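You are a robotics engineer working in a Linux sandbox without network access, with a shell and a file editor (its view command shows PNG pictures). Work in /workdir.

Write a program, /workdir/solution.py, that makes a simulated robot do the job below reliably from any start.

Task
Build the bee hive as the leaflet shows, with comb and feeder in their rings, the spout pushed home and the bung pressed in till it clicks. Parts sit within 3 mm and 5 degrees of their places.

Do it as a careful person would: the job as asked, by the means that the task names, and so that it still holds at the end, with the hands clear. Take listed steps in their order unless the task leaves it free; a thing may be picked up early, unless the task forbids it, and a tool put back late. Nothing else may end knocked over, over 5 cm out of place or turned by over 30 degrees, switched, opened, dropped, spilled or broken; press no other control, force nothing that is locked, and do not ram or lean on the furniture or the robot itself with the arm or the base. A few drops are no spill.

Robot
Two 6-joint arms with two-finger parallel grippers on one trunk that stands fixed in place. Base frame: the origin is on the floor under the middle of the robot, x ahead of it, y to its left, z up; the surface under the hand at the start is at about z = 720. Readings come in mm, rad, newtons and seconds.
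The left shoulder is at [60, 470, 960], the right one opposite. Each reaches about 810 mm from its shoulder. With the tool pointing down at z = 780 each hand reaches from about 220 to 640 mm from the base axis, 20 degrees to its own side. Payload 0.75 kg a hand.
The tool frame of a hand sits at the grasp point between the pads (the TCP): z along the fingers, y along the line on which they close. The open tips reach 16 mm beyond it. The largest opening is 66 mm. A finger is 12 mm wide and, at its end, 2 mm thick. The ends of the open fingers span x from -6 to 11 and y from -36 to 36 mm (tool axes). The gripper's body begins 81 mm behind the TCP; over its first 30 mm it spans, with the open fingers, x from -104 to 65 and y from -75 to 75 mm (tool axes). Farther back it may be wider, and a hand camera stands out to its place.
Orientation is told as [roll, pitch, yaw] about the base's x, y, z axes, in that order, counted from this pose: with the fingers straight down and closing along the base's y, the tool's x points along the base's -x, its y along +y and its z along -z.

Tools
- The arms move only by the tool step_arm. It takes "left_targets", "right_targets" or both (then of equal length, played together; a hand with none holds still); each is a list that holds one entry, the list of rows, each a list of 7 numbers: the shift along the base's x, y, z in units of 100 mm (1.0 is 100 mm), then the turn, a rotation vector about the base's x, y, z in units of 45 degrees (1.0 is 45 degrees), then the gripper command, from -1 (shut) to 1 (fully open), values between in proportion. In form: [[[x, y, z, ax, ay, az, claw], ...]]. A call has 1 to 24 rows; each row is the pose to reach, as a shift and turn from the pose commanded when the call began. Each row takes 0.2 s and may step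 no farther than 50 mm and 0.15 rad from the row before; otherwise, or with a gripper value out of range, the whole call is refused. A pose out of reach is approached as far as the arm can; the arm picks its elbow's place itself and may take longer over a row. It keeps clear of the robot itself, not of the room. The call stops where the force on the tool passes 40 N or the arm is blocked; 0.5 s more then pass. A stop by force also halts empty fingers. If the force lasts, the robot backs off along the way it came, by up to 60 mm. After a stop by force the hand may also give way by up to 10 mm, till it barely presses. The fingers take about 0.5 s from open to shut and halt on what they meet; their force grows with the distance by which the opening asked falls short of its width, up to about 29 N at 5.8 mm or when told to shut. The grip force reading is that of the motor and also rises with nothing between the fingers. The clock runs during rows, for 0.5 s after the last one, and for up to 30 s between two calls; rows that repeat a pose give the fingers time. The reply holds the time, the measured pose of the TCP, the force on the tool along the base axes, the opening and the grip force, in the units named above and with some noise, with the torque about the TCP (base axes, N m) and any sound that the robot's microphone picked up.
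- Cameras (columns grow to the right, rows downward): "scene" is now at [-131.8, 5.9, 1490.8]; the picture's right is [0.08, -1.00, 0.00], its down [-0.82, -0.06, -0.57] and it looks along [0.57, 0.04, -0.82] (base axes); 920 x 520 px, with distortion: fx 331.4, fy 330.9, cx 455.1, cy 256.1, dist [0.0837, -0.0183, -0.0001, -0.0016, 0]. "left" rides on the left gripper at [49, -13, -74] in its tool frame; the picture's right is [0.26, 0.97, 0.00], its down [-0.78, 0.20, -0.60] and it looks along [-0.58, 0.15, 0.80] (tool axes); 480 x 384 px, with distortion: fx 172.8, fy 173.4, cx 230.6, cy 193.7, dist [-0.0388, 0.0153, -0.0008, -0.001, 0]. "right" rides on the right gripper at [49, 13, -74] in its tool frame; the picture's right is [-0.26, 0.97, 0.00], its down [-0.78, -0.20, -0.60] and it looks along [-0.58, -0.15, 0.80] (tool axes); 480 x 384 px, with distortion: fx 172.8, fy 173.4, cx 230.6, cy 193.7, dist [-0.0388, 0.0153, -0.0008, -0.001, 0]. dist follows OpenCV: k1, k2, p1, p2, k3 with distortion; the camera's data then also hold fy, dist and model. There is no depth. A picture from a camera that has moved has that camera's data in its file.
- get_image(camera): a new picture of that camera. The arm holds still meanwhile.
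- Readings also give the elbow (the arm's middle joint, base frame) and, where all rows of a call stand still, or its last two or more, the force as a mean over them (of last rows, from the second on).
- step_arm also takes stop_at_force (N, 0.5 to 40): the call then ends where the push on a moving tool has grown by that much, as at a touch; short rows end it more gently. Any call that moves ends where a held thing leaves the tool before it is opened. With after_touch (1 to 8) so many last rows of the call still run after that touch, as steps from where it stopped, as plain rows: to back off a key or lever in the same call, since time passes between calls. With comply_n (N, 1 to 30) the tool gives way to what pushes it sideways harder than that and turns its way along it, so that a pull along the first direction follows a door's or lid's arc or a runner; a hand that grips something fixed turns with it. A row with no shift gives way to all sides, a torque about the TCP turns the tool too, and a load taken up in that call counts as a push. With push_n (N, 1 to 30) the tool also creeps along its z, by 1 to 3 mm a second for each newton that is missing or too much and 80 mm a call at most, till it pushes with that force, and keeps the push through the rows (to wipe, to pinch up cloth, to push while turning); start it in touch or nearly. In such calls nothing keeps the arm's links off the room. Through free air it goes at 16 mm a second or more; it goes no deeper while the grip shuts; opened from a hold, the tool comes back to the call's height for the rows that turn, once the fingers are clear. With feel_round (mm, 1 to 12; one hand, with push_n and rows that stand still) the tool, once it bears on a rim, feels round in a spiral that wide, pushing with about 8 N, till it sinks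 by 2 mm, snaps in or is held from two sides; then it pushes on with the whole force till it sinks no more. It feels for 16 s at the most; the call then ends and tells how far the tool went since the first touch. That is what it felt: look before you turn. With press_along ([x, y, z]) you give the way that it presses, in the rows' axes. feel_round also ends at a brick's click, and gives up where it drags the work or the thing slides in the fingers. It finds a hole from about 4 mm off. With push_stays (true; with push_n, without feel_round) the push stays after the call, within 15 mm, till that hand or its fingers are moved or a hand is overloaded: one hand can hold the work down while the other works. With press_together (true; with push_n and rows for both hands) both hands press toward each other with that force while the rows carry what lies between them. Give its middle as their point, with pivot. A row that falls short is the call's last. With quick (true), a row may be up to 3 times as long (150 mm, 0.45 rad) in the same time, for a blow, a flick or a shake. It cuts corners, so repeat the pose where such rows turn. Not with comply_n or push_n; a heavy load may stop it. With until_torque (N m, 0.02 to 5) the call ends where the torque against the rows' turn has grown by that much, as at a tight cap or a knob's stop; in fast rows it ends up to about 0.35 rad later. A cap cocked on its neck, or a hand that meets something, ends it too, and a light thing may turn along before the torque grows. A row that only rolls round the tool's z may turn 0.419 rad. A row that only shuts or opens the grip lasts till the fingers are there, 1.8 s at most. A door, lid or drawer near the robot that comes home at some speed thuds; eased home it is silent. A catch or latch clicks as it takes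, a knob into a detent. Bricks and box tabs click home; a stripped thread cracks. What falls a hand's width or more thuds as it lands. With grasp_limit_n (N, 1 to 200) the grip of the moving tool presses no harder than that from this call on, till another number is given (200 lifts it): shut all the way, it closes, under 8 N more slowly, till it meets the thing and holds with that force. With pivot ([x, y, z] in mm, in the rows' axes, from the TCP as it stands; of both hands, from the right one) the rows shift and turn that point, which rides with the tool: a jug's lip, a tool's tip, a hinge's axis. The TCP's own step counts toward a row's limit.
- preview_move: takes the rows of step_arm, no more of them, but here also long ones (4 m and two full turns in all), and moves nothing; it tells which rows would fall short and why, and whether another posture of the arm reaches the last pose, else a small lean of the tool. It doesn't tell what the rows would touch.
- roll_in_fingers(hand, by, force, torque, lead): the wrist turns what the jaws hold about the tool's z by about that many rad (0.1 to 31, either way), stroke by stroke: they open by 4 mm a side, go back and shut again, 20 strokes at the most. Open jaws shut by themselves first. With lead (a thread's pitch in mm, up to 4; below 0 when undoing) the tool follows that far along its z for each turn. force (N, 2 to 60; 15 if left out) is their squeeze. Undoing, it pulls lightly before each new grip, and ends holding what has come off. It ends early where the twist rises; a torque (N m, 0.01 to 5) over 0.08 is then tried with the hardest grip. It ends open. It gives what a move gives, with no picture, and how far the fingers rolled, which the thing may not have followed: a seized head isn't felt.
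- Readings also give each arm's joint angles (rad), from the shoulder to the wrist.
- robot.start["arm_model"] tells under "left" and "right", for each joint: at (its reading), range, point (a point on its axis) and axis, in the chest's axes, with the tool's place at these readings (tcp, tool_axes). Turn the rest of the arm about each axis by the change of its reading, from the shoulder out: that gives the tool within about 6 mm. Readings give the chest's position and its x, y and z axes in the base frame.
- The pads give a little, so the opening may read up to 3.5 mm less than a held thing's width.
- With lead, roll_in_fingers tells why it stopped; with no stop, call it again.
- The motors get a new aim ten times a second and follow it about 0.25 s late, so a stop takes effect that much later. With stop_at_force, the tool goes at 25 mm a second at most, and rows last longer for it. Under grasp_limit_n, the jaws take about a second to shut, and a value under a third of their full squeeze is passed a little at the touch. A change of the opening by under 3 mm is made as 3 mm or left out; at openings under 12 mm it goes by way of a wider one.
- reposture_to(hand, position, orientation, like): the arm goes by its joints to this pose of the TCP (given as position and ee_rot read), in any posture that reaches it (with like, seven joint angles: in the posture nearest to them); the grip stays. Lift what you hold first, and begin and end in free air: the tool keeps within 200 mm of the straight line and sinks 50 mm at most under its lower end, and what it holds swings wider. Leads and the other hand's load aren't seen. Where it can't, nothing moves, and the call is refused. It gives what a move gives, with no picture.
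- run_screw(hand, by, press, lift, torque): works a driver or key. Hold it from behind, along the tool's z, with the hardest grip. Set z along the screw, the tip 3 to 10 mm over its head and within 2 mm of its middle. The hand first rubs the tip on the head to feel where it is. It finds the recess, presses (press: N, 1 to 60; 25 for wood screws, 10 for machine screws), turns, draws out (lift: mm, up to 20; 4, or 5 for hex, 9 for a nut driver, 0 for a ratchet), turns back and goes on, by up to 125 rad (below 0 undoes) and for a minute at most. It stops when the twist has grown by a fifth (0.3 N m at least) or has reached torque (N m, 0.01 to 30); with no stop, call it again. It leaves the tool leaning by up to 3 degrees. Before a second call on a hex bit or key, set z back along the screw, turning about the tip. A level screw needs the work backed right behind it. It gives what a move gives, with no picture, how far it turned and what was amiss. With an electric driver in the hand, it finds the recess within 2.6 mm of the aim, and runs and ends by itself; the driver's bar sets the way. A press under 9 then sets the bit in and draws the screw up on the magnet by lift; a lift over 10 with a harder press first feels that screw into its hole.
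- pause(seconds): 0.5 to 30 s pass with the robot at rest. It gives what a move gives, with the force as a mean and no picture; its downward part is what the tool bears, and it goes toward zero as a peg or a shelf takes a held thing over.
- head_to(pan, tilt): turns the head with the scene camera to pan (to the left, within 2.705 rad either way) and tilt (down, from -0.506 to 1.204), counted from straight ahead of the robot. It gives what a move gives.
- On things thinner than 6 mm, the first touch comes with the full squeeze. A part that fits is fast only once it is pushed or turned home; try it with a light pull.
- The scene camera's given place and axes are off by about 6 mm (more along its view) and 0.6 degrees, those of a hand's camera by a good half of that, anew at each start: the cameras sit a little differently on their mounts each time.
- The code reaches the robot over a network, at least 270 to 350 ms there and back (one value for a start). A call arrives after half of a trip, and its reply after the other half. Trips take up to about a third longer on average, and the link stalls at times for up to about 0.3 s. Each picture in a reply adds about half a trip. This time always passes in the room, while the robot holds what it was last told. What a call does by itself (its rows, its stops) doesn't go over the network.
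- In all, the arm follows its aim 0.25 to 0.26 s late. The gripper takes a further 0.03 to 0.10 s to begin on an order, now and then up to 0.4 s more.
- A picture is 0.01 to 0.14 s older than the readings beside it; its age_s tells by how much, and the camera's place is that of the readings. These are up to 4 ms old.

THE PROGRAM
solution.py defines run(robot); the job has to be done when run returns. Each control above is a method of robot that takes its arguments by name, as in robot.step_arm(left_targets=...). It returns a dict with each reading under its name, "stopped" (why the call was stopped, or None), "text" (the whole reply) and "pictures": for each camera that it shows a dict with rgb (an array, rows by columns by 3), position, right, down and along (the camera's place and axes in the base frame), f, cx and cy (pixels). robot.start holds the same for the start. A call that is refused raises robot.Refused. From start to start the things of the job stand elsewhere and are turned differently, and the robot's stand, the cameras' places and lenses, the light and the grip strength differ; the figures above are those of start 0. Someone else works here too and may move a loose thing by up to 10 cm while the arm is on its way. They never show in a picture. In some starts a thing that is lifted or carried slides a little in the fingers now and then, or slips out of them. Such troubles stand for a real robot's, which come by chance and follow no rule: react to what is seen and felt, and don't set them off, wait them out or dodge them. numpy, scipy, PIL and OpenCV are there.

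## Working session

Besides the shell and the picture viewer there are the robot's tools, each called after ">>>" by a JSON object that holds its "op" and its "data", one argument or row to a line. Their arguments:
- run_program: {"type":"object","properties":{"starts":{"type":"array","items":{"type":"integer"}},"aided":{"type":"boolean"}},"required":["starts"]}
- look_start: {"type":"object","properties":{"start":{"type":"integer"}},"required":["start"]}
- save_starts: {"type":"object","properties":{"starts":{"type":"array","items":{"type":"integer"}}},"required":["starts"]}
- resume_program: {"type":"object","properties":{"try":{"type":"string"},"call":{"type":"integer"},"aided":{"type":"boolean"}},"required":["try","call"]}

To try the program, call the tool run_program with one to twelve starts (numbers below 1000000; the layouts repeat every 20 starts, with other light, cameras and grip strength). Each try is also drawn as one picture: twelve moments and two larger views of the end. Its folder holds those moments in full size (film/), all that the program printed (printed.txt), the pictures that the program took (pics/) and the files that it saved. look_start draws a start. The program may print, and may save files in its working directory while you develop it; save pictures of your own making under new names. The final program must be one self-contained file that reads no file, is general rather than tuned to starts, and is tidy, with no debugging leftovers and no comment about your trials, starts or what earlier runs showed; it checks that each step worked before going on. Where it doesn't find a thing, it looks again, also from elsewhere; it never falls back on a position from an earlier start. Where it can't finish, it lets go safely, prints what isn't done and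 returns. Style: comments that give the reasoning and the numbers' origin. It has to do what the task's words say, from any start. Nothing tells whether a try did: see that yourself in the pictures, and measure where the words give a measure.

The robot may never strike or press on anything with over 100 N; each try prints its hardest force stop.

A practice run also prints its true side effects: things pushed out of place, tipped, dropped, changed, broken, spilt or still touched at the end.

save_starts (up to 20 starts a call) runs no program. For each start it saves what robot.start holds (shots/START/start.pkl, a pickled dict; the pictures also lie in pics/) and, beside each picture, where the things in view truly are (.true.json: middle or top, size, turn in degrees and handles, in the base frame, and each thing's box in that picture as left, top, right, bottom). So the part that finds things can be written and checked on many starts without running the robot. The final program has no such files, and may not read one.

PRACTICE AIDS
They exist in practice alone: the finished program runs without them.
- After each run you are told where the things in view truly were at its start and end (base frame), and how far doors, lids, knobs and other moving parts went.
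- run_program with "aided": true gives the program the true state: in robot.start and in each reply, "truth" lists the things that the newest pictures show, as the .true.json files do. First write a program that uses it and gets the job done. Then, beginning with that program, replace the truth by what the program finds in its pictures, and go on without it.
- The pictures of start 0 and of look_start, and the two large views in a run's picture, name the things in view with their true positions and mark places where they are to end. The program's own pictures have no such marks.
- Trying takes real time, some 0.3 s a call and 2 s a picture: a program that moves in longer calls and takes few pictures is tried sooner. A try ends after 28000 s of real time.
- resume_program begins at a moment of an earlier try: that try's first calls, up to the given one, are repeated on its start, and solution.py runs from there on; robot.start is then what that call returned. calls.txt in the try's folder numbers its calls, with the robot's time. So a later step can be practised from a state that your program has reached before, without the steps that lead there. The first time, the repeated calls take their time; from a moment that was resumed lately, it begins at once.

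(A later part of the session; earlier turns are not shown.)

View /workdir/dev/v_comb.png

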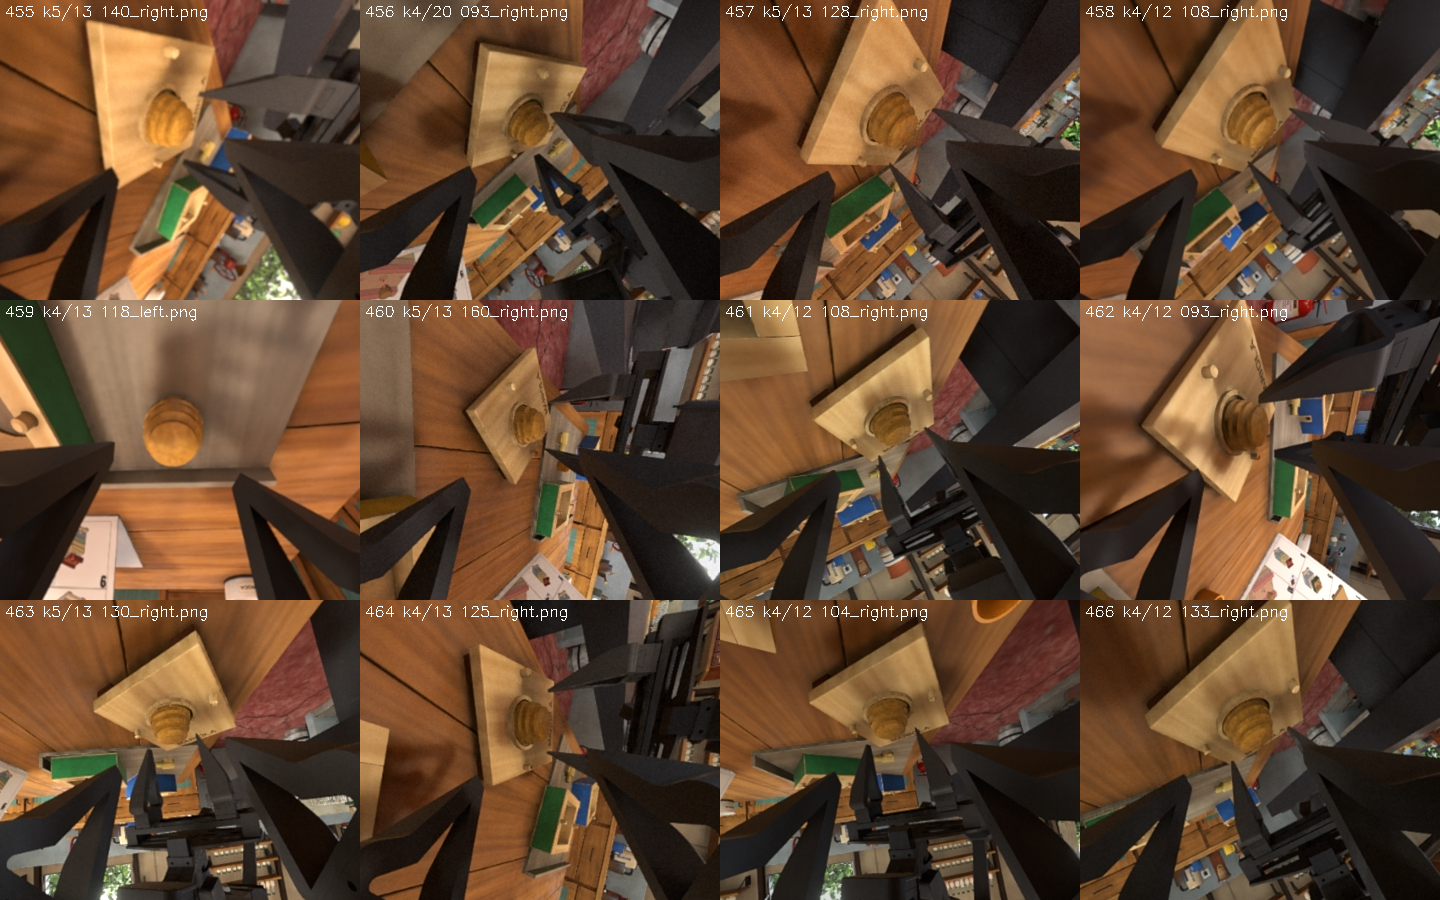

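```bash
cd /workdir; wc -l src/*.py; sed -n 1,420p src/g_job.py
```

```text
   171 src/a_geom.py
   257 src/b_shapes.py
   206 src/c_vision.py
    92 src/d_arm.py
   375 src/e_world.py
   424 src/f_rig.py
  1123 src/g_job.py
  2648 total
# ---------------------------------------------------------------- the job

# On what and where each part belongs, in the leaflet's order. The frames are 60,
# 45, 40 and 40 high, and a honey frame's bottom is 5 thick. Every part goes in
# along its own -z.
SEATS = {
    'comb': ('floor', shift(0, 0, FLOOR_H)),
    'blue frame': ('floor', shift(0, 0, FLOOR_H)),
    'spout': ('blue frame', shift(0, SPOUT_SHANK - HALF, HOLE_Z) @ turn(X, 90) @ turn(Z, 90)),
    'green frame': ('blue frame', shift(0, 0, 60)),
    'first yellow frame': ('green frame', shift(0, 0, 45)),
    'second yellow frame': ('first yellow frame', shift(0, 0, 40)),
    'feeder': ('second yellow frame', shift(0, 0, 5)),
    'lid': ('second yellow frame', shift(0, 0, 40)),
    'bung': ('lid', shift(0, 0, LID_H - BUNG_SHANK)),
}
# How far before its seat a part first meets the ring, the pegs or the hole.
GUIDE = dict.fromkeys(SEATS, PEG_H) | {'comb': 5, 'feeder': 4, 'spout': SPOUT_SHANK, 'bung': BUNG_SHANK}
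# From how far before its seat it is brought straight in, clear of the comb and the walls.
BEFORE = {name: GUIDE[name] + 19 for name in SEATS} | {'blue frame': 45, 'feeder': 55}
LEANS = range(-50, 51, 10)
AROUND = range(0, 360, 20)
ATTEMPTS = 6
MOVED = 130     # mm round its last place within which a part is sought first: someone may move it by 100
Plan = collections.namedtuple('Plan', 'cost side grasp opening goal')


def grasp(point, azimuth, lean):
    """The tool's pose with its pads at this point.

    It leans about the line on which the fingers close, so the pads stay upright.
    """
    return shift(*point) @ turn(Z, azimuth) @ turn(Y, lean) @ DOWN @ inv(PAD)


def tiptoe(point, azimuth, lean):
    """Like grasp(), with the fingertips' lowest spot at the point."""
    corner = FINGER[-1, 1] * np.clip(lean / 20, -1, 1)
    return shift(0, 0, FINGER[-1, 1] * abs(np.sin(lean * DEG)) - corner * np.sin(lean * DEG)) @ \
        grasp(point, azimuth, lean) @ shift(corner, 0, -8)


def grasps(name):
    """The ways to hold a part, in its own frame."""
    if name == 'lid':       # by a batten, the tips 2.5 mm over the plate
        return [grasp((0, y, LID_H + 10.5), azimuth, lean)
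                for y in (-49.3, 49.3) for azimuth in (0, 180) for lean in LEANS]
    if name == 'floor':     # across its ring, only to drag it
        return [tiptoe((0, 0, FLOOR_H), azimuth, lean) for azimuth in AROUND for lean in LEANS[1:-1]]
    if not SHAPES[name].round:
        # By a wall; a peg fits between the pads. Leaning far, the hand moves off the next wall.
        z = SHAPES[name].edges[:, 2].max() - PEG_H - 17
        return [turn(Z, wall) @ shift(0, -PEG_X, z) @ turn(Z, azimuth)
                @ grasp((-0.5 * (lean - np.clip(lean, -30, 30)), 0, 0), 0, lean)
                for wall in (0, 90, 180, 270) for azimuth in (0, 180) for lean in LEANS]
    # The pads' heights keep the tips off the rings and the lid, and leave the spout's shank free.
    z, upturned = {'comb': (17.5, 12), 'feeder': (19, 12), 'bung': (21.5, 15), 'spout': (37, 27)}[name]
    ways = [grasp((0, 0, z), azimuth, lean) for azimuth in AROUND for lean in LEANS]
    ways += [grasp((0, 0, upturned), azimuth, lean) @ shift(0, 0, -2.5)
             for azimuth in AROUND for lean in (-135, 135, 180)]
    if name == 'comb':      # by its top disc, should it stand deep in a frame
        ways += [tiptoe((0, 0, 24.5), azimuth, lean) for azimuth in range(0, 360, 15) for lean in (-20, 0, 20)]
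    # Lying, it has its x up. Then it can also be held end to end, where room is short.
    ways += [shift(1, 0, z) @ turn(Y, 90) @ grasp(0 * Z, azimuth, lean)
             for azimuth in (0, 180) for lean in range(-50, 51, 5)]
    height, slant, offset = (10, 18, 11) if name == 'comb' else (1, 0, 7)
    return ways + [shift(*SHAPES[name].centre) @ turn(Y, 90 + slant) @ grasp((0, aside, height), azimuth, lean)
                   for aside in (0, -offset, offset) for azimuth in (90, 270) for lean in LEANS]


def width_of(name, G):
    """What the pads span in a grasp."""
    if abs(G[2, 1]) > 0.7:
        return 2 * SHAPES[name].centre[2]
    if name == 'comb':
        return 36 if (G @ PAD)[2, 3] > 28 else 48
    return {'lid': 18, 'floor': 62, 'feeder': 33, 'bung': 27.6, 'spout': 22}.get(name, HALF - INNER)


def makeshift(name, G):
    """A cost for grasps other than the best: deep, from behind the part and by its sides."""
    off_axis = abs(G[2, 1]) > 0.7 and abs((G @ PAD)[1, 3]) > 1
    return (G[2, 2] > -0.1) + abs(G[2, 1]) + off_axis + 2.5 * (name == 'comb' and width_of(name, G) == 36)


def from_above(T):
    """Whether the tool leans by 65 degrees at most, with its pads side by side."""
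    return T[2, 2] < -0.42 and abs(T[2, 1]) < 0.5


def alike(name, T):
    """The poses in which a part is as well placed as in T."""
    if name in ('blue frame', 'floor'):
        return [T]
    return [T @ turn(Z, angle) for angle in (AROUND if SHAPES[name].round else (0, 180))]


def nearest(name, T, goal):
    """The goal turned about its axis as near to the pose T as serves equally well."""
    if SHAPES[name].round:
        return goal @ turn(Z, heading((inv(goal) @ T)[:3, 0]))
    return max(alike(name, goal), key=lambda G: G[:3, 0] @ T[:3, 0])


def miss(name, T, goal):
    """The offset along the goal's axes and the degrees by which a part misses it."""
    D = inv(nearest(name, T, goal)) @ T
    return (inv(goal) @ T)[:3, 3], norm(rotvec(D[:3, :3])) / DEG


class Job(Rig):

    def __init__(self, robot):
        super().__init__(robot)
        self.built = []
        self.inspected = set()      # loose parts seen from near by since they last moved
        self.source = {}            # where each part was last picked up
        self.handled = set()        # parts that were grasped, and not duly set down since
        self.fallen = set()         # parts that may have toppled, and were not made sure of since
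        self.chocks = None          # the spout's pose in its chocks
        self.views = 0

    # -- finding the parts

    def loose(self):
        return [name for name in self.world.parts() if name not in BOARDS and not self.world.parent[name]]

    def lay_out(self, name, T, camera=None):
        """Starts a loose part anew at T. If a camera showed it there, it shares that camera's error."""
        world = self.world
        world.put(name, camera, inv(world.pose(camera)) @ T, spread(5, 4))
        ray = np.r_[unit(inv(world.local[name])[:3, 3]), 0 * Z]
        world.attach(name, None, np.outer(ray, ray) * 50 ** 2 * bool(camera and not world.aloft(name)))
        world.slip(name, 6)
        world.stand(name)
        self.inspected.discard(name)

    def mistrust(self, name):
        """Allows that a part has been knocked about. If it is round, it may have toppled."""
        self.world.loosen(name, spread(5, 3))
        if SHAPES[name].round:
            self.fallen.add(name)

    def expect_spout(self):
        """Half hidden by its chocks, the spout hardly shows from afar. So a closer look starts at them."""
        world = self.world
        if 'spout' not in world.local and all(board in world.local for board in BOARDS):
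            board = max(BOARDS, key=lambda board: world.pose(board)[1, 3])
            world.put('spout', board, CHOCKS @ IN_CHOCKS, spread(3, 3))
            world.attach('spout', None, spread(0, 0))

    def hive(self):
        """The floor and the flat parts built on it, from the top down."""
        return [name for name in ['floor'] + self.built if not SHAPES[name].round][::-1]

    def trace_hive(self, picture):
        """Searches for the hive's top if none of its frames shows any more: a blow may have shoved it."""
        world, hive = self.world, self.hive()
        if max(world.score(picture, name, 2) for name in hive[:-1] or hive) > FOUND:
            return
        for name in filter(world.aloft, self.loose()):
            world.forget(name)
        T = world.pose(hive[0])
        found = world.scan(picture, hive[0], np.eye(4), T[2, 3], [(T[:3, 3], 130)], world.parts())
        if found and found[0][0] > 1.5 * FOUND:
            U = found[0][1]
            U = U @ turn(Z, 90 * round(heading((inv(U) @ T)[:3, 0]) / 90))      # from above it is square
            world.local['floor'] = U @ inv(T) @ world.local['floor']
            world.slip('floor', 6)

    def head_view(self):
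        for side in SIDES:
            self.park(side)
        return self.picture('scene')

    def overview(self):
        """Parks the arms and brings the layout up to date from the scene camera."""
        world, picture = self.world, self.head_view()
        if 'scene camera' not in world.local:
            world.put('scene camera', None, picture.told, spread(6, 0.6))
        if self.built:
            self.trace_hive(picture)
        new = []
        for name in SHAPES:
            if world.parent.get(name) or (name == 'floor' and self.built) or name in self.fallen:
                continue
            if name == 'spout' and name not in self.source:
                self.expect_spout()
                continue
            score = 0
            if name in world.local:
                sight, T = world.sight(picture, name), world.relative('scene camera', name)[0]
                score = sight.match(T, 2)[0]
                if score > 2 * FOUND or sight.edges(T)[1] < 0.6 or name in BOARDS or world.aloft(name):
                    continue
            found = world.search(picture, name)
            if found and found[0][0] > max(FOUND, 1.5 * score):
                self.lay_out(name, found[0][1], 'scene camera')
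                new.append(name)
        for name in sorted(new, key=lambda name: name not in BOARDS):
            world.stand(name)       # only now is it known on what
            world.track(picture, name)

    def look_for(self, picture, name, circles=()):
        """Searches a picture for a loose part and keeps the find that fits best; tells whether one did.

        Even untouched, a round part may have toppled and a flat one may lean over a
        board's edge. Such a pose has to fit a little better than the usual one.
        """
        world, shape, before, handled = self.world, SHAPES[name], self.world.__dict__, name in self.handled
        finds = [(0.75 * FOUND, before, False)]

        def try_out(found, more=()):
            poses = [T for score, T in found[:4] if score > FOUND] + list(more)
            for T, lean in itertools.product(poses, [0, 10] if handled or not shape.round else [0]):
                world.__dict__ = copy.deepcopy(before)
                self.lay_out(name, T, f'{picture.camera} camera')
                world.loosen(name, spread((0, 0, lean), (lean, lean, 0)))
                # Seen from above, a frame fits another frame's top just as well as its own.
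                if world.track(picture, name, True) and (shape.round or not world.clashes(name, world.pose(name))):
                    toppled = world.rest(name) is not shape.rests[0] or (not shape.round and T[2, 2] < 0.9)
                    unlikely = lean > 0 or (toppled and not handled)
                    finds.append((world.score(picture, name) - 0.05 * unlikely, world.__dict__, toppled))
            world.__dict__ = before

        half_in = []
        if handled and name in ('spout', 'bung') and SEATS[name][0] in self.built:
            seat = world.pose(SEATS[name][0]) @ SEATS[name][1]
            half_in.append(seat @ shift(0, 0, GUIDE[name] / 2))
            if name == 'bung':      # it may also lean in its hole, with its head on the lid
                half_in += [seat @ shift(0, 0, 22) @ turn(Z, angle) @ turn(X, 30) @ shift(0, 0, -14)
                            for angle in AROUND[::2]]
        # From the head a small part spans a dozen pixels, and any strip of wood looks like a lying one.
        try_out(world.search(picture, name, circles, shape.round and picture.camera in SIDES, handled), half_in)
        if handled and name in SEATS and not shape.round and max(finds, key=first)[0] < 2 * FOUND:
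            try_out(world.search_on_edge(picture, name, circles))
        _, world.__dict__, toppled = max(finds, key=first)
        if toppled:
            self.fallen.add(name)
        return world.__dict__ is not before

    def spot(self, picture, name, untwin=False):
        """Finds a loose part in a hand's picture, also if it has been moved."""
        world = self.world
        if name != 'floor' and world.aloft(name):
            self.see_hive(picture, (1, 5))
        return ((name not in self.fallen and world.track(picture, name, untwin))
                or self.look_for(picture, name, [(world.pose(name)[:3, 3], MOVED)]))

    def inspect(self, name, side):
        """Looks at a part from near by; tells whether it is there.

        The blue frame is seen from its front or back. A fallen part may rest in any
        way, which a chance pattern can mimic, so two views have to agree on it. Wood
        grain scores up to twice FOUND as a small part; one in poor light has to wait for two setbacks.
        """
        world, shape, best = self.world, SHAPES[name], 0
        needed = FOUND * (2 if shape.round and len(self.shunned) < 2 else 1.25)
        for count in range(4):
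            T = world.pose(name)
            centre, azimuths, elevations = apply(T, shape.centre), range(0, 360, 30), (60, 75, 45)
            if name == 'blue frame':
                azimuths = [heading(T[:3, 0]) + a + b for a in (-90, 90) for b in (-35, 0, 35)]
                elevations = (50, 40)
            # Rolling the wrist from view to view sets its errors apart from the camera's.
            self.views += 1
            roll, twirl = (0, 1.3, -1.3)[self.views % 3], (0.5, -0.5)[self.views % 2]
            last = heading(world.pose(f'{side} camera')[:3, 3] - centre)

            def cost(q, azimuth):
                return (0.4 * abs(q[5] - roll) + 0.5 * abs(q[3] - twirl)
                        + 2 * (name in self.fallen and abs(wrap(azimuth - last)) < 50))

            q = self.viewpoint(side, centre, np.array([130, 165, 210]) + shape.radius, azimuths, elevations,
                               cost, room=25 + 3 * np.sqrt(world.doubt(None, side)[:3, :3].trace() / 3))
            if q is None:
                return False
            self.travel(side, q, FULL_OPENING)
            picture = self.picture(side)
            if not self.spot(picture, name, untwin=True):
                return False
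            D = inv(T) @ world.pose(name)
            change = norm(apply(D, shape.centre) - shape.centre)
            agreed, best = change < 40, max(best * (change < 15), world.score(picture, name))
            if name in self.fallen:
                agreed = count and change < 8 and D[2, 2] > 0.94 and best > needed
            if agreed and (name != 'blue frame' or abs(D[0, 0]) > 0.8):
                self.inspected.add(name)
                self.fallen.discard(name)
                return True
        return False

    def nearer_side(self, name):
        middle = np.mean(self.world.area(), 0)[1]
        return 'left' if self.world.pose(name)[1, 3] > middle else 'right'

    def inspect_anyhow(self, name):
        side = self.nearer_side(name)
        for side in (side, other_side(side)):
            self.park(other_side(side))
            if self.inspect(name, side):
                return True
        return False

    def wide_views(self):
        """Pictures of the whole table: from the head, then from each hand at two places."""
        yield self.head_view()
        low, high = self.world.area()
        for side, share in zip(np.repeat(SIDES, 2), (0.85, 0.6, 0.15, 0.4)):
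            self.park(other_side(side))
            target = np.r_[low + (0.5, share) * (high - low), TABLE_Z]
            q = self.viewpoint(side, target, (330, 400), AROUND, (75, 60), lambda *_: 0)
            if q is not None:
                self.travel(side, q, FULL_OPENING)
                yield self.picture(side)

    def make_sure_of(self, name):
        """Sees a part from near by. If it isn't where it seemed, searches round that place, then the table."""
        world = self.world
        near = [(world.pose(name)[:3, 3], MOVED)] if name in world.local else []
        if name in self.inspected or (near and self.inspect_anyhow(name)):
            return
        world.forget(name)
        self.mistrust(name)

        def found_in(picture, circles=()):
            if self.look_for(picture, name, circles) and self.inspect_anyhow(name):
                return True
            world.forget(name)
            return False

        if not (near and found_in(self.head_view(), near)) and not any(map(found_in, self.wide_views())):
            raise Setback(f'the {name} is nowhere to be seen')

    def survey(self):
        """Finds all parts. Seeing each from near by also calibrates the arms."""
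        for name in BOARDS:
            if name not in self.world.local and not any(self.look_for(view, name) for view in self.wide_views()):
                raise Setback(f'the {name} is not to be seen')
        for side in SIDES:
            for name in self.loose():
                if name == 'floor' or (self.nearer_side(name) == side and name not in self.inspected):
                    self.inspect(name, side)
            self.park(side)
        for name in ('floor', *SEATS):
            self.make_sure_of(name)
        self.chocks = self.world.pose('spout')
        self.inspected.discard('blue frame')    # its entrance is best told with calibrated arms

    def see_hive(self, picture, slides=(0,)):
        """Fits the hive's top parts that show well; tells whether any did."""
        world = self.world
        shown = [name for name in self.hive()[:3] if len(world.sight(picture, name).edges(
            world.relative(f'{picture.camera} camera', name)[0])[0]) > 20]
        return world.follow(picture, shown, 'floor', slides)

    def find_hive(self, side):
        """Measures the hive anew with a hand that has a clear view. A touch may have shoved it."""
        if not self.see_hive(self.picture(side), (1, 5, 15, 30)):
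            raise Setback('the hive is not where it was')

    def see(self, side, name):
        """Fits the hive and a part on it or on its way there; tells whether the part showed."""
        picture = self.picture(side)
        self.see_hive(picture)
        return self.world.follow(picture, [name], name, (0, 4, 8))

    # -- taking hold

    def plan(self, name, ways, goals=(), before=0 * Z, ignore=(), here=None, sides=SIDES, width=None):
        """The hand and grasp that serve best where the part is, at one of the goals and before it, or None.

        The fingers open 20 mm beyond the width, or 12 at the goal and in a tight
        spot. A width of 0 keeps them shut.
        """
        here, options = self.world.pose(name) if here is None else here, []
        for side, (index, G) in itertools.product(sides, enumerate(ways)):
            if not from_above(here @ G):
                continue
            take = [inverse(side, here @ G @ shift(0, 0, -back)) for back in (0, 25, 55)]
            cost = self.strain(side, take) + 1.5 * (1 + (here @ G)[2, 2]) + makeshift(name, G)
            for goal in goals or [here]:
                if cost < np.inf and from_above(goal @ G):
                    give = [inverse(side, T @ G) for T in (goal, shift(*before) @ goal)]
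                    total = cost + self.strain(side, give) + self.distaste(side, [take[0], give[0]])
                    options += [(total + 2.5 * (slack < 20), side, index, slack, take, give, goal)
                                for slack in ((20, 12) if width is None else (20,))]
        obstacles = {side: self.obstacles(side, [name, *ignore, *sides]) for side in sides}
        itself, good, room_here = Solids([(here, SHAPES[name].solids)]), [], {}
        least = 2.5 if len(self.shunned) < 2 else 0.5       # after two setbacks a graze is worth the risk
        for cost, side, index, slack, take, give, goal in sorted(options, key=first):
            if cost == np.inf or (good and cost > min(good, key=first).cost):
                break
            span = width_of(name, ways[index]) if width is None else width
            opening = min(span + slack, FULL_OPENING) if span else 0
            if (side, index, slack) not in room_here:
                room_here[side, index, slack] = min(self.clearance(side, take, obstacles[side], opening),
                                                    self.clearance(side, take[:1], itself, opening) + 4)
            room = room_here[side, index, slack]
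            if room > least:
                room = min(room, self.clearance(side, give, obstacles[side], min(span + 12, opening)))
            if room > least:
                good.append(Plan(cost + 0.1 * max(0, 9 - room), side, ways[index], opening, goal))
        return min(good, key=first, default=None)

    def access(self, name, ways, **options):
        """The hand and grasp for working on a part where it is."""
        plan = self.plan(name, ways, **options)
        if not plan:
            raise Setback(f'no way to get at the {name}')
        return plan.side, plan.grasp

    def reach(self, side, name, G, opening, near=24, tolerance=1.5):
        """Brings the hand to so near before the grasp G, looking at the part last thing."""
        world = self.world
        self.park(other_side(side))
        self.travel(side, inverse(side, world.pose(name) @ G @ shift(0, 0, -55)), opening)
        planned, seen = world.pose(name) @ G, True
        if world.parent[name]:
            self.find_hive(side)
```

```bash
cd /workdir; sed -n 420,800p src/g_job.py
```

```text
            self.find_hive(side)
        else:
            world.slip(name, 1)
            seen = self.spot(self.picture(side), name)
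        T = world.pose(name) @ G
        if not seen or distance_apart(T, planned) > 25:
            raise Setback(f'the {name} is not where it was')
        self.slide(side, T @ shift(0, 0, -near))
        self.settle(side, T @ shift(0, 0, -near), world.pose(side)[:3, 3], (tolerance, tolerance, 2.5))
        return T

    def shut(self, side, name, width, force=200):
        self.source[name] = self.world.pose(name)
        self.handled.add(name)
        self.grip(side, 0, force)
        # The pads give by up to 3.5 mm. The wider parts taper, and the comb may be held by any disc.
        least, most = width - (3.5 if width < 30 else 5), 51 if name == 'comb' else width + 3
        if not least < self.world.opening[side] < most:
            self.mistrust(name)
            raise Setback(f'the fingers missed the {name}')

    def pick(self, name, plan):
        world, side, G = self.world, plan.side, plan.grasp
        T = self.reach(side, name, G, plan.opening)
        self.slide(side, T, 8)
        self.settle(side, T, world.pose(side)[:3, 3], (1.2, 1.2, 1.5))
        self.shut(side, name, width_of(name, G))
        if abs(G[2, 1]) > 0.7:      # held end to end, a part that lay at a slant turns flat to the pads
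            G = G @ PAD @ pose(aligning(Y, G[2, :3] * np.sign(G[2, 1]))) @ inv(PAD)
        world.pinch(name, side, G)
        self.lift(side, 25)
        self.check_hold(side, name)

    def check_hold(self, side, name):
        """Sees that a part has risen with the hand. Slid down the pads, it would hit what it is carried over."""
        world, picture = self.world, self.picture(side)
        T, held = world.pose(name), world.local[name]
        for depth in range(0, 40, 10):
            world.local[name] = inv(world.pose(side)) @ shift(0, 0, -depth) @ T
            if world.follow(picture, [name], name, (1, 4)):
                break
        else:
            world.local[name] = held
        if (T - world.pose(name))[2, 3] > 0.6 * ROOM:
            self.sink(side)
            self.let_go(side, name, None)
            raise Setback(f'the {name} has slid in the fingers')

    def let_go(self, side, name, parent, rise=35):
        self.unclasp(side)
        self.world.attach(name, parent, spread(2, 2))
        self.lift(side, rise)

    def tool_for(self, name, goal):
        """The tool's pose that puts the held part at the goal."""
        T = self.world.pose(name)
        if T[:3, 0] @ goal[:3, 0] > 0.97:       # a round part needn't be turned the last bit
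            goal = nearest(name, T, goal)
        return goal @ inv(self.world.local[name])

    def set_down(self, side, name, goal):
        world = self.world
        self.travel(side, inverse(side, shift(0, 0, 25) @ self.tool_for(name, goal)))
        world.follow(self.picture(side), [name], name, (2, 4, 8))
        T = self.tool_for(name, goal)
        self.slide(side, shift(0, 0, 8) @ T)
        self.slide(side, shift(0, 0, -1.5) @ T, 4, free=False)
        self.let_go(side, name, None)
        world.loosen(name, spread(2, 2))
        world.stand(name)
        self.inspected.discard(name)

    def free_places(self, name, keep_off=(), rest=None):
        """Places on level ground away from the other parts and these points.

        First come those near the site, with room round them and not by the table's
        edge. Each is a list of the poses in which the part can rest there.
        """
        world, shape, site = self.world, SHAPES[name], self.site()[:3, 3]
        rest, groups = shape.rests[0] if rest is None else rest, world.groups((name, *BOARDS, *SIDES))
        keep_off = [*keep_off, *np.linspace(world.pose('floor')[:3, 3], site, 4)]
        groups += [(world.pose(board), SHAPES[board].solids[1:]) for board in BOARDS]
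        groups += [(shift(*point), [post(0, 0, 115, 0, 40)]) for point in keep_off]
        groups.append((self.chocks, [post(0, 0, 35, 0, 110)]))      # room to grasp the spout from behind
        others, size = Solids(groups), norm(apply(rest, shape.skin)[:, :2]).max()
        low, high = world.area()
        spots = []
        for point in grid(*map(np.arange, low + (45 + size, 130), high - (110, 130), (15, 15)), [0]):
            room = others.distance(point[None] + (TABLE_Z + 24) * Z, 200)[0] - size
            heights = {world.ground(name, shift(*point + 12 * np.array([x, y, 0])) @ rest)
                       for x in (-1, 1) for y in (-1, 1) if room > 8}
            if len(heights) == 1 and None not in heights and not world.framed(point):
                point[2] = heights.pop()
                spots.append((norm(point - site) - 4 * (min(room, 55) + min(point[0] - low[0], 130)), shift(*point)))
        chosen = []
        for _, F in sorted(spots, key=first):
            if len(chosen) < 14 and all(norm(F[:3, 3] - other[:3, 3]) > 60 for other in chosen):
                chosen.append(F)
                yield [F @ turn(Z, angle) @ rest for angle in (AROUND[::2] if lying(rest) or not shape.round else [0])]

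    def relocate(self, name, places, suits=lambda T: True):
        """Moves a part to the handiest of the first few places in reach; tells whether there was one."""
        ways = grasps(name)
        places = ([goal for T in poses if suits(T) for goal in alike(name, T)] for poses in places)
        plans = filter(None, (self.plan(name, ways, goals, 25 * Z) for goals in places if goals))
        plan = self.plan(name, ways) and min(itertools.islice(plans, 5), key=first, default=None)
        if plan:
            self.pick(name, plan)
            self.set_down(plan.side, name, plan.goal)
            self.handled.remove(name)
        return bool(plan)

    def set_aside(self, name, keep_off):
        """Moves a part away from these points, upright or else as it rests; tells whether it did."""
        self.make_sure_of(name)
        return any(self.relocate(name, self.free_places(name, keep_off, rest))
                   for rest in (SHAPES[name].rests[0], self.world.rest(name)))

    def make_room(self, name, ways, width=None):
        """Sets one or two neighbours of a part aside, if they leave no way to grasp it."""
        world, here = self.world, self.world.pose(name)[:3, 3]
        near = sorted(set(self.loose()) - {name, 'floor', 'spout'},
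                      key=lambda other: norm(world.pose(other)[:3, 3] - here))
        for others in (near[:1], near[1:2], near[:2]):
            if self.plan(name, ways, width=width):
                return
            for other in others if self.plan(name, ways, ignore=others, width=width) else ():
                if not self.set_aside(other, [here]):
                    break

    def make_handy(self, name, goals, before):
        """Plans a part's way to one of the goals.

        While no grasp serves both ends, the part is turned where it stands, or set
        down where one does. Failing that it is laid where it can be stood up, or
        anyhow if it is upturned, or first brought out into the open as it is.
        """
        world, shape, ways = self.world, SHAPES[name], grasps(name)

        def handy(T):
            return self.plan(name, ways, goals, before, here=T)

        def can_stand_up(T):
            return self.plan(name, ways, alike(name, T @ inv(shape.rests[1]) @ shape.rests[0]), 25 * Z, here=T)

        for _ in range(4):
            self.make_room(name, ways)
            plan = self.plan(name, ways, goals, before)
            if plan:
                return plan
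            stopovers = [(self.free_places(name), handy)]
            if shape.round:
                stopovers.append((self.free_places(name, rest=shape.rests[1]), can_stand_up))
                rests = [shape.rests[1]] * bool(world.pose(name)[2, 2] < -0.7) + [world.rest(name)]
                stopovers += [(self.free_places(name, rest=rest),) for rest in rests]
            elif not world.aloft(name):
                stopovers.insert(0, ([[world.pose(name) @ turn(Z, angle) for angle in (90, 180, 270)]], handy))
            if not any(self.relocate(name, *stopover) for stopover in stopovers):
                break
            self.make_sure_of(name)
        raise Setback(f'no way to bring the {name} to its place')

    # -- the floor

    def site(self):
        """Where the floor is to lie: between the boards, near the table's front edge.

        There both arms reach the top of the hive. The entrance faces the left
        shoulder, so that this arm pushes the spout straight away from itself.
        """
        centre = np.mean([self.world.pose(board)[:3, 3] for board in BOARDS], 0) - 80 * X
        return shift(*centre[:2], TABLE_Z) @ turn(Z, heading(SHOULDER['left'] - centre) + 90)

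    def clear_site(self):
        """Sets the small parts aside that lie in the floor's way or next to the site."""
        site = self.site()
        way = np.linspace(apply(self.world.pose('floor'), SHAPES['floor'].centre), site[:3, 3], 8)
        keep_off = np.vstack([way, apply(site, -45 * Y)])
        for name in ('feeder', 'bung', 'comb'):
            if name in self.fallen:
                self.make_sure_of(name)
            if norm(keep_off - self.world.pose(name)[:3, 3]).min() < 112 + SHAPES[name].radius:
                self.make_room(name, grasps(name))
                if not self.set_aside(name, keep_off):
                    raise Setback(f'no better place for the {name}')

    def plan_drag(self, goal):
        """The hand, grasp and course that bring the floor nearest to the goal."""
        world, shape = self.world, SHAPES['floor']
        here, middle = world.pose('floor'), shift(*shape.centre)
        A, B = here @ middle, goal @ middle
        way, angle = B[:3, 3] - A[:3, 3], wrap(heading(B[:3, 0]) - heading(A[:3, 0]))
        solids = Solids(world.groups(('floor', *SIDES)))
        skin = np.vstack([box_edges(solid, 12)[:, :3] for solid in shape.solids[-2:]])
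        turns = [angle * share for share in (1, 0.75, 0.5, 0.3, 0.15, 0)]
        turns += [-np.sign(angle) * step for step in (90, 60, 30)] if abs(angle) > 120 else []
        courses = []
        for share, degrees in itertools.product((1, 0.5, 0), turns):
            left = (1 - share) * norm(way) + min(abs(wrap(angle - degrees)), 170) * 0.9
            course = [shift(*share * way * min(1, 1.5 * s)) @ A @ turn(Z, degrees * s) @ inv(middle)
                      for s in np.linspace(0, 1, 13)]
            rooms = [solids.distance(apply(T, skin)).min() for T in course]
            if (share or degrees) and min(rooms) > min(5, rooms[0] - 0.5):
                courses.append((left, course))
        starts = [(side, G) for side, G in itertools.product(SIDES, grasps('floor'))
                  if self.strain(side, [inverse(side, here @ G @ shift(0, 0, -55))]) < np.inf]
        for _, course in sorted(courses, key=first):
            options = []
            for side, G in starts:
                path = [inverse(side, T @ G) for T in course[::2]]
                cost = self.strain(side, path)
                if cost < 2 and np.abs(np.diff(path, axis=0)).max() < 0.9:
                    options.append((cost + 4 * (1 + G[2, 2]), side, G, path))
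            for _, side, G, path in sorted(options, key=first)[:40]:
                if self.clearance(side, path, self.obstacles(side, ['floor', *SIDES]), FULL_OPENING) > 10:
                    return side, G, course
        raise Setback('no way to move the floor')

    def lay_floor(self):
        """Drags the floor to the site by its ring, in as many grasps as the turn takes."""
        world, goal = self.world, self.site()
        for _ in range(6):
            self.make_sure_of('floor')
            offset, degrees = miss('floor', world.pose('floor'), goal)
            if norm(offset) < 15 and degrees < 8:
                return
            side, G, course = self.plan_drag(goal)
            # The ring is only 4 mm narrower than the open fingers, and 5 mm high.
            T = self.reach(side, 'floor', G, FULL_OPENING, near=10, tolerance=0.8)
            self.slide(side, shift(0, 0, -1.5) @ T, 4, free=False)
            self.shut(side, 'floor', width_of('floor', G))
            world.attach('floor', side, spread(1, 1))
            poses = [T @ G for T in course]
            self.drive(side, [q for A, B in zip(poses, poses[1:]) for q in straight(side, A, B, 25)], False, 1)
            self.grip(side, FULL_OPENING)
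            world.attach('floor', None, spread(3, (2, 2, 8)))
            world.stand('floor')
            self.inspected.discard('floor')
            self.lift(side, 40)
            self.inspect('floor', side)
        raise Setback('the floor does not get to its place')

    # -- building

    def watch(self, side, name, goal, tools):
        """Puts this hand's camera where it sees the part go in, clear of the other's poses."""
        world, worker = self.world, other_side(side)
        more = [group for T in tools for group in arm_solids(worker, inverse(worker, T), world.opening[worker] + CLEAR)]
        more += [(goal @ shift(0, 0, z), SHAPES[name].solids) for z in (0, 45)]
        screen = Solids(more[:3] + world.groups((name, *SIDES)))
        skin, mount = apply(goal @ shift(0, 0, 5), SHAPES[name].skin[::3]), world.local[f'{side} camera']

        def cost(q, _):
            return 6 * screen.hide(skin, (forward(side, q) @ mount)[:3, 3]).mean() ** 2

        q = self.viewpoint(side, apply(goal, SHAPES[name].centre),
                           np.array([130, 160, 200, 240]) + SHAPES[name].radius, AROUND,
                           (50, 60, 40) if name == 'feeder' else (30, 40, 20), cost, more)
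        if q is None:
            raise NoWay(f'no view of the place for the {name}')
        self.travel(side, q, FULL_OPENING)
        self.find_hive(side)

    def seat(self, name):
        """Where the part belongs, turned as near to how it is as serves equally well."""
        base, T = SEATS[name]
        return nearest(name, self.world.pose(name), self.world.pose(base) @ T)

    def to_go(self, name):
        return (inv(self.seat(name)) @ self.world.pose(name))[:3, 3]

    def sticks(self, name):
        """Whether a push fit is in its hole, so that a pull would take the hive along."""
        if name not in ('spout', 'bung') or SEATS[name][0] not in self.built:
            return False
        offset, degrees = miss(name, self.world.pose(name), self.seat(name))
        return -4 < offset[2] < {'spout': SPOUT_SHANK + 0.5, 'bung': BUNG_SHANK - 3}[name] \
            and norm(offset[:2]) < 6 and degrees < 15

    def seated(self, name):
        """Whether the estimate has a part in its seat.

        Pegs and rings allow no in-between: a part that is down is in its place, and one
        that misses stands some 5 mm too high. So the limits across can be generous.
        """
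        offset, degrees = miss(name, self.world.pose(name), self.seat(name))
        across, angle = (4.5, 7) if SHAPES[name].round else (7, 4.5)
        return abs(offset[2]) < 2.7 and norm(offset[:2]) < across and degrees < angle

    def tool_at(self, name, depth, rise=0):
        """The tool's pose that holds the part so far before its seat."""
        return shift(0, 0, rise) @ self.seat(name) @ shift(0, 0, depth) @ inv(self.world.local[name])

    def fetch(self, name):
        """Brings a part before its seat, with the other hand watching. Gives the carrying hand."""
        world, base, before = self.world, SEATS[name][0], BEFORE[name]
        goal = self.seat(name) @ shift(0, 0, 4 * (name == 'bung'))      # the fingers don't follow it home
        plan = self.make_handy(name, alike(name, goal), before * goal[:3, 2])
        side, G, goal = plan.side, plan.grasp, plan.goal
        seat, watcher = inv(world.pose(base)) @ goal, other_side(side)
        self.pick(name, plan)
        tools = [goal @ shift(0, 0, z) @ G for z in (0, GUIDE[name], before)]

        def way(*ignore):
            return self.route(side, inverse(side, world.pose(base) @ seat @ shift(0, 0, before) @ G), ignore)

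        try:    # the hive is best seen before the part hides it
            self.watch(watcher, name, goal, tools)
            if len(way()) > len(way(watcher)) + 2:
                raise NoWay(f'the {name} would have to go high over the other hand')
            self.drive(side, way(), hold=1)
        except NoWay:
            self.park(watcher)
            self.drive(side, way(), hold=1)
            self.watch(watcher, name, goal, tools)
        world.slip(name, 1.5)
        shows = [(self.see_hive(picture), world.follow(picture, [name], name, (0, 4, 8)))
                 for picture in map(self.picture, (side, watcher))]
        hive_shows, part_shows = np.any(shows, axis=0)
        if not hive_shows:
            self.find_hive(watcher)
        if not part_shows:
            raise Setback(f'the {name} is not to be seen in the hand')
        return side

    def touch(self, side, name, lead):
        """Lowers a part 4 mm into its guide. If it stands on top, that presses but lightly.

        Gives by how much it has landed aside. The arm errs alike each time, so
        the next try aims off by the lead.
        """
        self.slide(side, shift(*lead) @ self.tool_at(name, GUIDE[name] + 5), 4)
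        self.see(other_side(side), name)
        self.slide(side, shift(*lead) @ self.tool_at(name, GUIDE[name] - 4), 2, free=False)
        return (self.world.pose(name) - self.seat(name))[:3, 3] * (1, 1, 0)

    def rub(self, side, name, reach):
        """Strokes a part round its seat while the arm's spring bears on it, so that it drops in."""
        T, seat = self.world.pose(name), self.seat(name)
        middle = np.r_[(seat - T)[:2, 3], 50 * rotvec(seat[:3, :3] @ T[:3, :3].T)[2]]
        point = self.world.local[name][:3, 3]
        self.command(side, [stroked(side, self.aim[side], point, middle + stroke) for stroke in spiral(reach)])
        self.world.slip('floor', reach / 2)

    def look_again(self, side, name):
        """Measures a held part anew, as it may have slid; tells whether the watching hand saw it."""
        self.world.slip(name, 1.5)
        self.world.slip('floor', 1.5)
        return self.see(other_side(side), name)

    def draw_back(self, side, name):
        self.lift(side, GUIDE[name] + 15 - self.to_go(name)[2])
        self.see(side, name)
        self.see(other_side(side), name)

    def lower(self, side, name):
        """Puts a part that fits loosely into its ring or onto its pegs."""
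        on_top, lead = GUIDE[name] - 2.3, 0 * Z
        for _ in range(5):
            lead = lead - 0.7 * self.touch(side, name, lead)
            for reach in (3.5, 6):
                if self.to_go(name)[2] > on_top:
                    self.rub(side, name, reach)
            if self.to_go(name)[2] < on_top:
                self.slide(side, self.tool_at(name, -1.5), 3, free=False)
                if self.to_go(name)[2] > 1.5:
                    self.slide(side, self.tool_at(name, -3), free=False)
                    self.rub(side, name, 2.5)
            self.look_again(side, name)
            if self.seated(name):
                return
            self.draw_back(side, name)
        raise Setback(f'the {name} does not go into its place')

    def centre(self, side, name):
        """Holds a part just clear of the bottom, and shifts it in its ring to make up for the hive's lean.

        The pegs' play adds up to 2 mm at the top, half of which shows in the estimate.
        Each camera measures best across its view, so both look. Together they err by some 0.5 mm.
        The arm may overshoot by 2 or 3 mm, and the part then catch on the ring's rim.
        """
```

```bash
cd /workdir; sed -n 800,1123p src/g_job.py
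```

```text
        """
        world = self.world
        self.see(side, name)
        aside = np.clip(0.5 * (world.pose('blue frame') - self.seat(name))[:3, 3], -0.7, 0.7) * (1, 1, 0)
        for _ in range(3):
            self.settle(side, shift(*aside) @ self.tool_at(name, 1), world.pose(name)[:3, 3], (0.35, 0.35, 1.2))
            world.slip(name, 0.5)
            world.slip('floor', 0.5)
            for hand in SIDES:
                self.see(hand, name)
            if self.seated(name) and norm(((world.pose(name) - self.seat(name))[:3, 3] - aside)[:2]) < 0.6:
                break
        if not self.seated(name):
            self.lower(side, name)

    def push_backed(self, side):
        """Pushes the held spout on while the other hand's shut fingertips back the hive from behind."""
        world, helper = self.world, other_side(side)
        view, inward = world.joints(helper), -self.seat('spout')[:3, 2]
        # At the spout's height, or the frame would tip. The fingers taper, so they have to lean well back.
        choices = [grasp((0, HALF + 4, HOLE_Z), azimuth, lean) @ shift(0, 0, -8)
                   for azimuth in range(0, 360, 15) for lean in LEANS if abs(lean) > 25]
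        plan = self.plan('blue frame', choices, sides=[helper], width=0)
        if not plan:
            raise NoWay('no hand to back the hive with')
        T = world.pose('blue frame') @ plan.grasp
        self.travel(helper, inverse(helper, shift(*15 * inward) @ T @ shift(0, 0, -15)), 0)
        self.slide(helper, shift(*6 * inward) @ T, 8)
        self.slide(helper, T, 3, free=False)
        poses = {hand: world.pose(hand) for hand in SIDES}
        # By turns, so that the two pushes never differ by more than friction takes up.
        for hand, force in ((side, 5), (helper, 8), (side, 13), (side, 5), (helper, 0), (side, 0)):
            self.press(hand, poses[hand], force, inward if hand == side else -inward)
        self.slide(helper, shift(*20 * inward) @ world.pose(helper) @ shift(0, 0, -40))
        self.travel(helper, view, FULL_OPENING)

    def start_spout(self, side):
        """Sets the spout's nose into the entrance, where it sticks.

        It has to come within 0.7 mm, finer than the arm can aim. So it is drawn
        down the wall in a zigzag of 0.6 mm pitch, while the arm's spring bears on it.
        The light hive gives way to a push, so a miss feels like a hit. But if the
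        nose is in, the hive follows when the hand draws back.
        """
        world, watcher, heights = self.world, other_side(side), np.linspace(3.6, -1.8, 10).repeat(2)

        def move(way):
            self.slide(side, shift(*way * self.seat('spout')[:3, 2]) @ world.pose(side), 2, free=False)

        def measure():
            world.loosen('floor', spread((2, 6, 0), (0, 0, 2)))
            self.find_hive(watcher)

        for _ in range(5):
            self.slide(side, self.tool_at('spout', SPOUT_SHANK + 4, heights[0]), 4)
            self.see(side, 'spout')
            self.slide(side, self.tool_at('spout', SPOUT_SHANK - 4, heights[0]), 2, free=False)
            across = 2.5 * self.seat('spout')[:3, 1] * (1, 1, 0)
            self.wiggle(side, [self.tool_at('spout', SPOUT_SHANK - 6.5 + 0.7 * height, height) for height in heights],
                        world.pose('spout')[:3, 3], itertools.cycle([across, across, -across, -across]))
            measure()
            with contextlib.suppress(NoWay):
                self.push_backed(side)
            move(7)
            measure()
            if self.sticks('spout'):
                move(-3)
                return measure()
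        raise Setback('the spout does not find the entrance')

    def start_bung(self, side):
        """Sets the bung into its hole, with no more force than the pads are sure to pass on.

        Pressed or rubbed on the rim it would tip in the fingers, so a miss is lifted and aimed anew.
        """
        self.clicked, lead = False, 0 * Z
        for _ in range(8):
            aside = self.touch(side, 'bung', lead)
            T, lead = self.world.pose(side), lead - 0.7 * aside
            for force in (5, 11, 0) if norm(aside) < 2.2 else ():
                if force < 10 or self.to_go('bung')[2] < BUNG_SHANK - 3:
                    self.press(side, T, force)
            self.look_again(side, 'bung')
            if self.clicked or self.sticks('bung'):
                return
            self.draw_back(side, 'bung')
            if miss('bung', self.world.pose('bung'), self.seat('bung'))[1] > 15:
                break
        raise Setback('the bung does not find its hole')

    def push_bung(self):
        """Presses on the bung's head with the shut fingertips, ever harder till it clicks.

        A push fit takes up to 25 N, and the joints' friction some more.
        """
        world = self.world
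        top = SEATS['bung'][1][2, 3] + BUNG_H + max(self.to_go('bung')[2], 0)
        choices = [tiptoe((0, 0, top), azimuth, lean) for azimuth in AROUND for lean in LEANS[1:-1]]
        side, G = self.access('lid', choices, ignore=['bung'], width=0)
        T = self.reach(side, 'lid', G, 0, near=8)
        self.slide(side, shift(0, 0, -2) @ T, 4, free=False)
        for force in range(12, 34, 3):
            # The click comes 2 mm before the end. At a reading of 40 N the robot would stop.
            clicked = self.clicked
            self.press(side, T, force, reach=2.5 * (force > 12))
            if clicked or self.reply[f'{side}_wrist_force'][2] > 34:
                break
        self.press(side, T, 0)
        self.lift(side, 45)
        self.grip(side, FULL_OPENING)
        if not self.clicked:
            raise Setback('the bung has not clicked')
        world.put('bung', 'lid', SEATS['bung'][1], spread((0.5, 0.5, 1.5), 1))
        self.look_over('bung', [side])

    def look_over(self, name, sides):
        """Measures a part where it was let go. The first hand is right over it, and may shade it."""
        self.world.slip('floor', 1)
        if not any([self.see(side, name) for side in sides]):
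            self.park(sides[0])
            self.watch(other_side(sides[0]), name, self.seat(name), [])
            if not self.see(other_side(sides[0]), name):
                raise Setback(f'the {name} is not to be seen in its place')

    def release(self, side, name):
        self.let_go(side, name, SEATS[name][0], BEFORE[name] + 5)
        self.look_over(name, (side, other_side(side)))

    def draw_spout(self):
        """Slides the spout back, since the chocks beside it leave no room for a deep grasp."""
        world = self.world
        if norm((world.pose('spout') - self.chocks)[:3, 3]) > 10:
            return
        # The chocks reach up to its axis. The tips rest on them, and pinch lightly.
        ways = [inv(IN_CHOCKS) @ tiptoe((-8, 0, 12), azimuth, lean) for azimuth in (0, 180) for lean in LEANS]
        self.make_room('spout', ways, 10)
        side, G = self.access('spout', ways, width=10)
        T = self.reach(side, 'spout', G, 29, near=14, tolerance=0.9)
        self.slide(side, shift(0, 0, -2) @ T, 4, free=False)
        self.shut(side, 'spout', 22, force=10)
        world.attach('spout', side, spread(0.5, 1))
        axis = world.pose('spout')[:3, 2]
        aim = goal = shift(*17 * axis) @ T
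        for _ in range(3):      # the tips' friction on the chocks holds the hand back
            self.slide(side, aim, 4, free=False)
            short = (goal - world.pose(side))[:3, 3] @ axis
            if short < 2.5:
                break
            aim = shift(*short * axis) @ aim
        self.let_go(side, 'spout', None)
        world.loosen('spout', spread(3, 2))
        world.stand('spout')

    def push_spout(self):
        """Pushes the spout home with one finger while the other backs the wall from inside.

        So the light hive bears no net force and stays where it is.
        """
        world = self.world
        home = HALF - INNER + SPOUT_LENGTH - SPOUT_SHANK
        width = home + max(self.to_go('spout')[2], 0)
        choices = [grasp((0, 6 - INNER - FULL_OPENING / 2, HOLE_Z), azimuth, lean)
                   for azimuth in (0, 180) for lean in LEANS]
        side, G = self.access('blue frame', choices, ignore=['spout'], width=width)
        T = self.reach(side, 'blue frame', G, FULL_OPENING, near=28)
        # The inner finger goes down along the wall, for the outer one to clear the spout.
        inward = world.pose('floor')[:3, 1]
        self.slide(side, shift(*-7 * inward) @ T @ shift(0, 0, -28), 3, free=False)
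        self.slide(side, shift(*-7 * inward) @ T, 6, free=False)
        for span in (width, home):      # the hand keeps midway between the wall and the spout's end
            self.slide(side, shift(*((FULL_OPENING - span) / 2 - 6) * inward) @ T, 2, free=False)
            self.grip(side, 0)
        left = world.opening[side] - home
        if left < -5:
            raise Setback('the spout is not in the entrance')
        world.put('spout', 'blue frame', SEATS['spout'][1] @ shift(0, 0, max(left, 0)), spread((0.5, 0.5, 1.5), 1))
        self.grip(side, min(home + left + 12, FULL_OPENING))
        self.lift(side, 70)
        world.loosen('floor', spread((3, 3, 0), (0, 0, 2)))
        self.look_over('spout', [side])

    def confirm(self, name):
        """Takes in that a part sits in its seat, if what was seen allows it."""
        world, (base, seat) = self.world, SEATS[name]
        if not self.seated(name):
            raise Setback(f'the {name} is not seated')
        world.attach(name, base, spread(0, 0))
        seat = nearest(name, world.local[name], seat)

        def measure():
            T, J = world.relative(base, name)
            return twist(inv(T) @ seat), J

        play = 1.2 if name in ('comb', 'feeder') else 0.5
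        world.update(measure, spread((play, play, 0.2), (0.2, 0.2, 90 if SHAPES[name].round else 0.5)))
        self.built.append(name)

    def place(self, name):
        self.make_sure_of(name)
        if name == 'spout':
            if not self.sticks(name):
                self.draw_spout()
                side = self.fetch(name)
                self.start_spout(side)
                self.release(side, name)
            self.push_spout()
        elif name == 'bung':
            if not self.sticks(name):
                side = self.fetch(name)
                self.start_bung(side)
                self.release(side, name)
            self.push_bung()
        elif not self.seated(name):
            side = self.fetch(name)
            self.lower(side, name)
            if name == 'feeder':        # its ring's 1.5 mm of play would add to that of the pegs below
                self.centre(side, name)
            self.release(side, name)
            if name == 'blue frame':    # only its entrance tells whether it faces the right way
                self.park(other_side(side))
                self.inspect(name, side)
        self.confirm(name)

    # -- the whole

    def drop(self, name):
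        """Takes in that a part has left the fingers: it lies on the hive or on the table below."""
        world = self.world
        world.attach(name, None, spread(3, 3))
        self.mistrust(name)
        if SEATS[name][0] in ('floor', *self.built) and norm(self.to_go(name)[:2]) < 15:
            world.local[name] = self.seat(name) @ shift(0, 0, GUIDE[name] / 2)
        else:
            F = world.footprint(name)
            self.lay_out(name, shift(*F[:2, 3], TABLE_Z + BOARD_H / 2) @ turn(Z, heading(F[:3, 0])) @ world.rest(name))

    def put_back(self, side, name):
        """Sets a held part down where it came from, but rather on the table than on the hive.

        If no place is in reach, it is set on whatever lies below.
        """
        world, source = self.world, self.source[name]
        if 'frame' in name and 4 < world.opening[side] < 12:       # it hangs by a peg
            pad = apply(inv(world.local[name]), PAD[:3, 3])
            peg = np.sign(pad[0]) * PEG_X, 0, 2 * SHAPES[name].half[2] - PEG_H / 2
            world.put(name, side, world.local[name] @ shift(*pad - peg), spread(3, 8, shift(*peg)))
        with contextlib.suppress(NoWay):
            self.lift(side, 40)
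            self.park(other_side(side))
        goals = [goal for poses in self.free_places(name) for T in poses for goal in alike(name, T)]
        for goal in [source] + goals if source[2, 3] < TABLE_Z + FLOOR_H else goals + [source]:
            with contextlib.suppress(NoWay):
                return self.set_down(side, name, goal)
        self.sink(side)
        self.drop(name)
        self.unclasp(side)
        self.lift(side, 40)

    def free_hands(self):
        """After a setback: puts back what is still held, opens the fingers and draws off."""
        world = self.world
        for side in SIDES:
            name = self.held(side)
            if self.asked[side] > 0:
                continue
            self.take(self.robot.pause(seconds=0.5))
            if name in SEATS and world.opening[side] < 4:
                self.drop(name)
            elif name in SEATS and not self.sticks(name):
                self.put_back(side, name)
                continue
            elif name:
                world.attach(name, None, spread(4, 4))
            self.unclasp(side)
            self.lift(side, 40)
        for name in set(world.parts()) - {*self.built, *BOARDS}:
            if world.parent[name]:
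                world.attach(name, None, spread(4, 4))

    def steps(self):
        """The steps in their order, each with what it is to bring about."""
        return [('finding the parts', self.survey), ('making room', self.clear_site),
                ('the floor', self.lay_floor)] + [
            (f'the {name}', functools.partial(self.place, name)) for name in SEATS]

    def begin(self):
        self.take(self.robot.head_to(pan=0.0, tilt=0.8))
        for side in SIDES:
            self.world.track(self.picture(side), side)

    def attempt(self, step):
        """Does a step, after a setback from a fresh look; tells whether it got done."""
        self.shunned, self.barred = [], []
        for _ in range(ATTEMPTS):
            try:
                self.free_hands()
                self.overview()
                step()
                return True
            except Exception as setback:    # whatever it was, the hands have to be freed
                print(f'Setback: {setback}')
                self.inspected.clear()
                self.shunned.append({side: self.world.joints(side) for side in SIDES})
                for side in SIDES:      # a false fit may have misled the estimate
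                    self.world.loosen(f'{side} offset', np.diag(0.1 * OFFSET) ** 2)
        return False

    def withdraw(self):
        """Leaves with empty hands, as far as the way is clear."""
        for action in [self.free_hands] * 2 + [functools.partial(self.park, side) for side in SIDES]:
            try:
                action()
            except Exception as setback:
                print(f'Setback: {setback}')


def run(robot):
    job = Job(robot)
    job.begin()
    steps = job.steps()
    while steps and job.attempt(steps[0][1]):
        steps.pop(0)
    job.withdraw()
    print('Not done: ' + ', '.join(map(first, steps)) if steps else 'The hive is built.')
```

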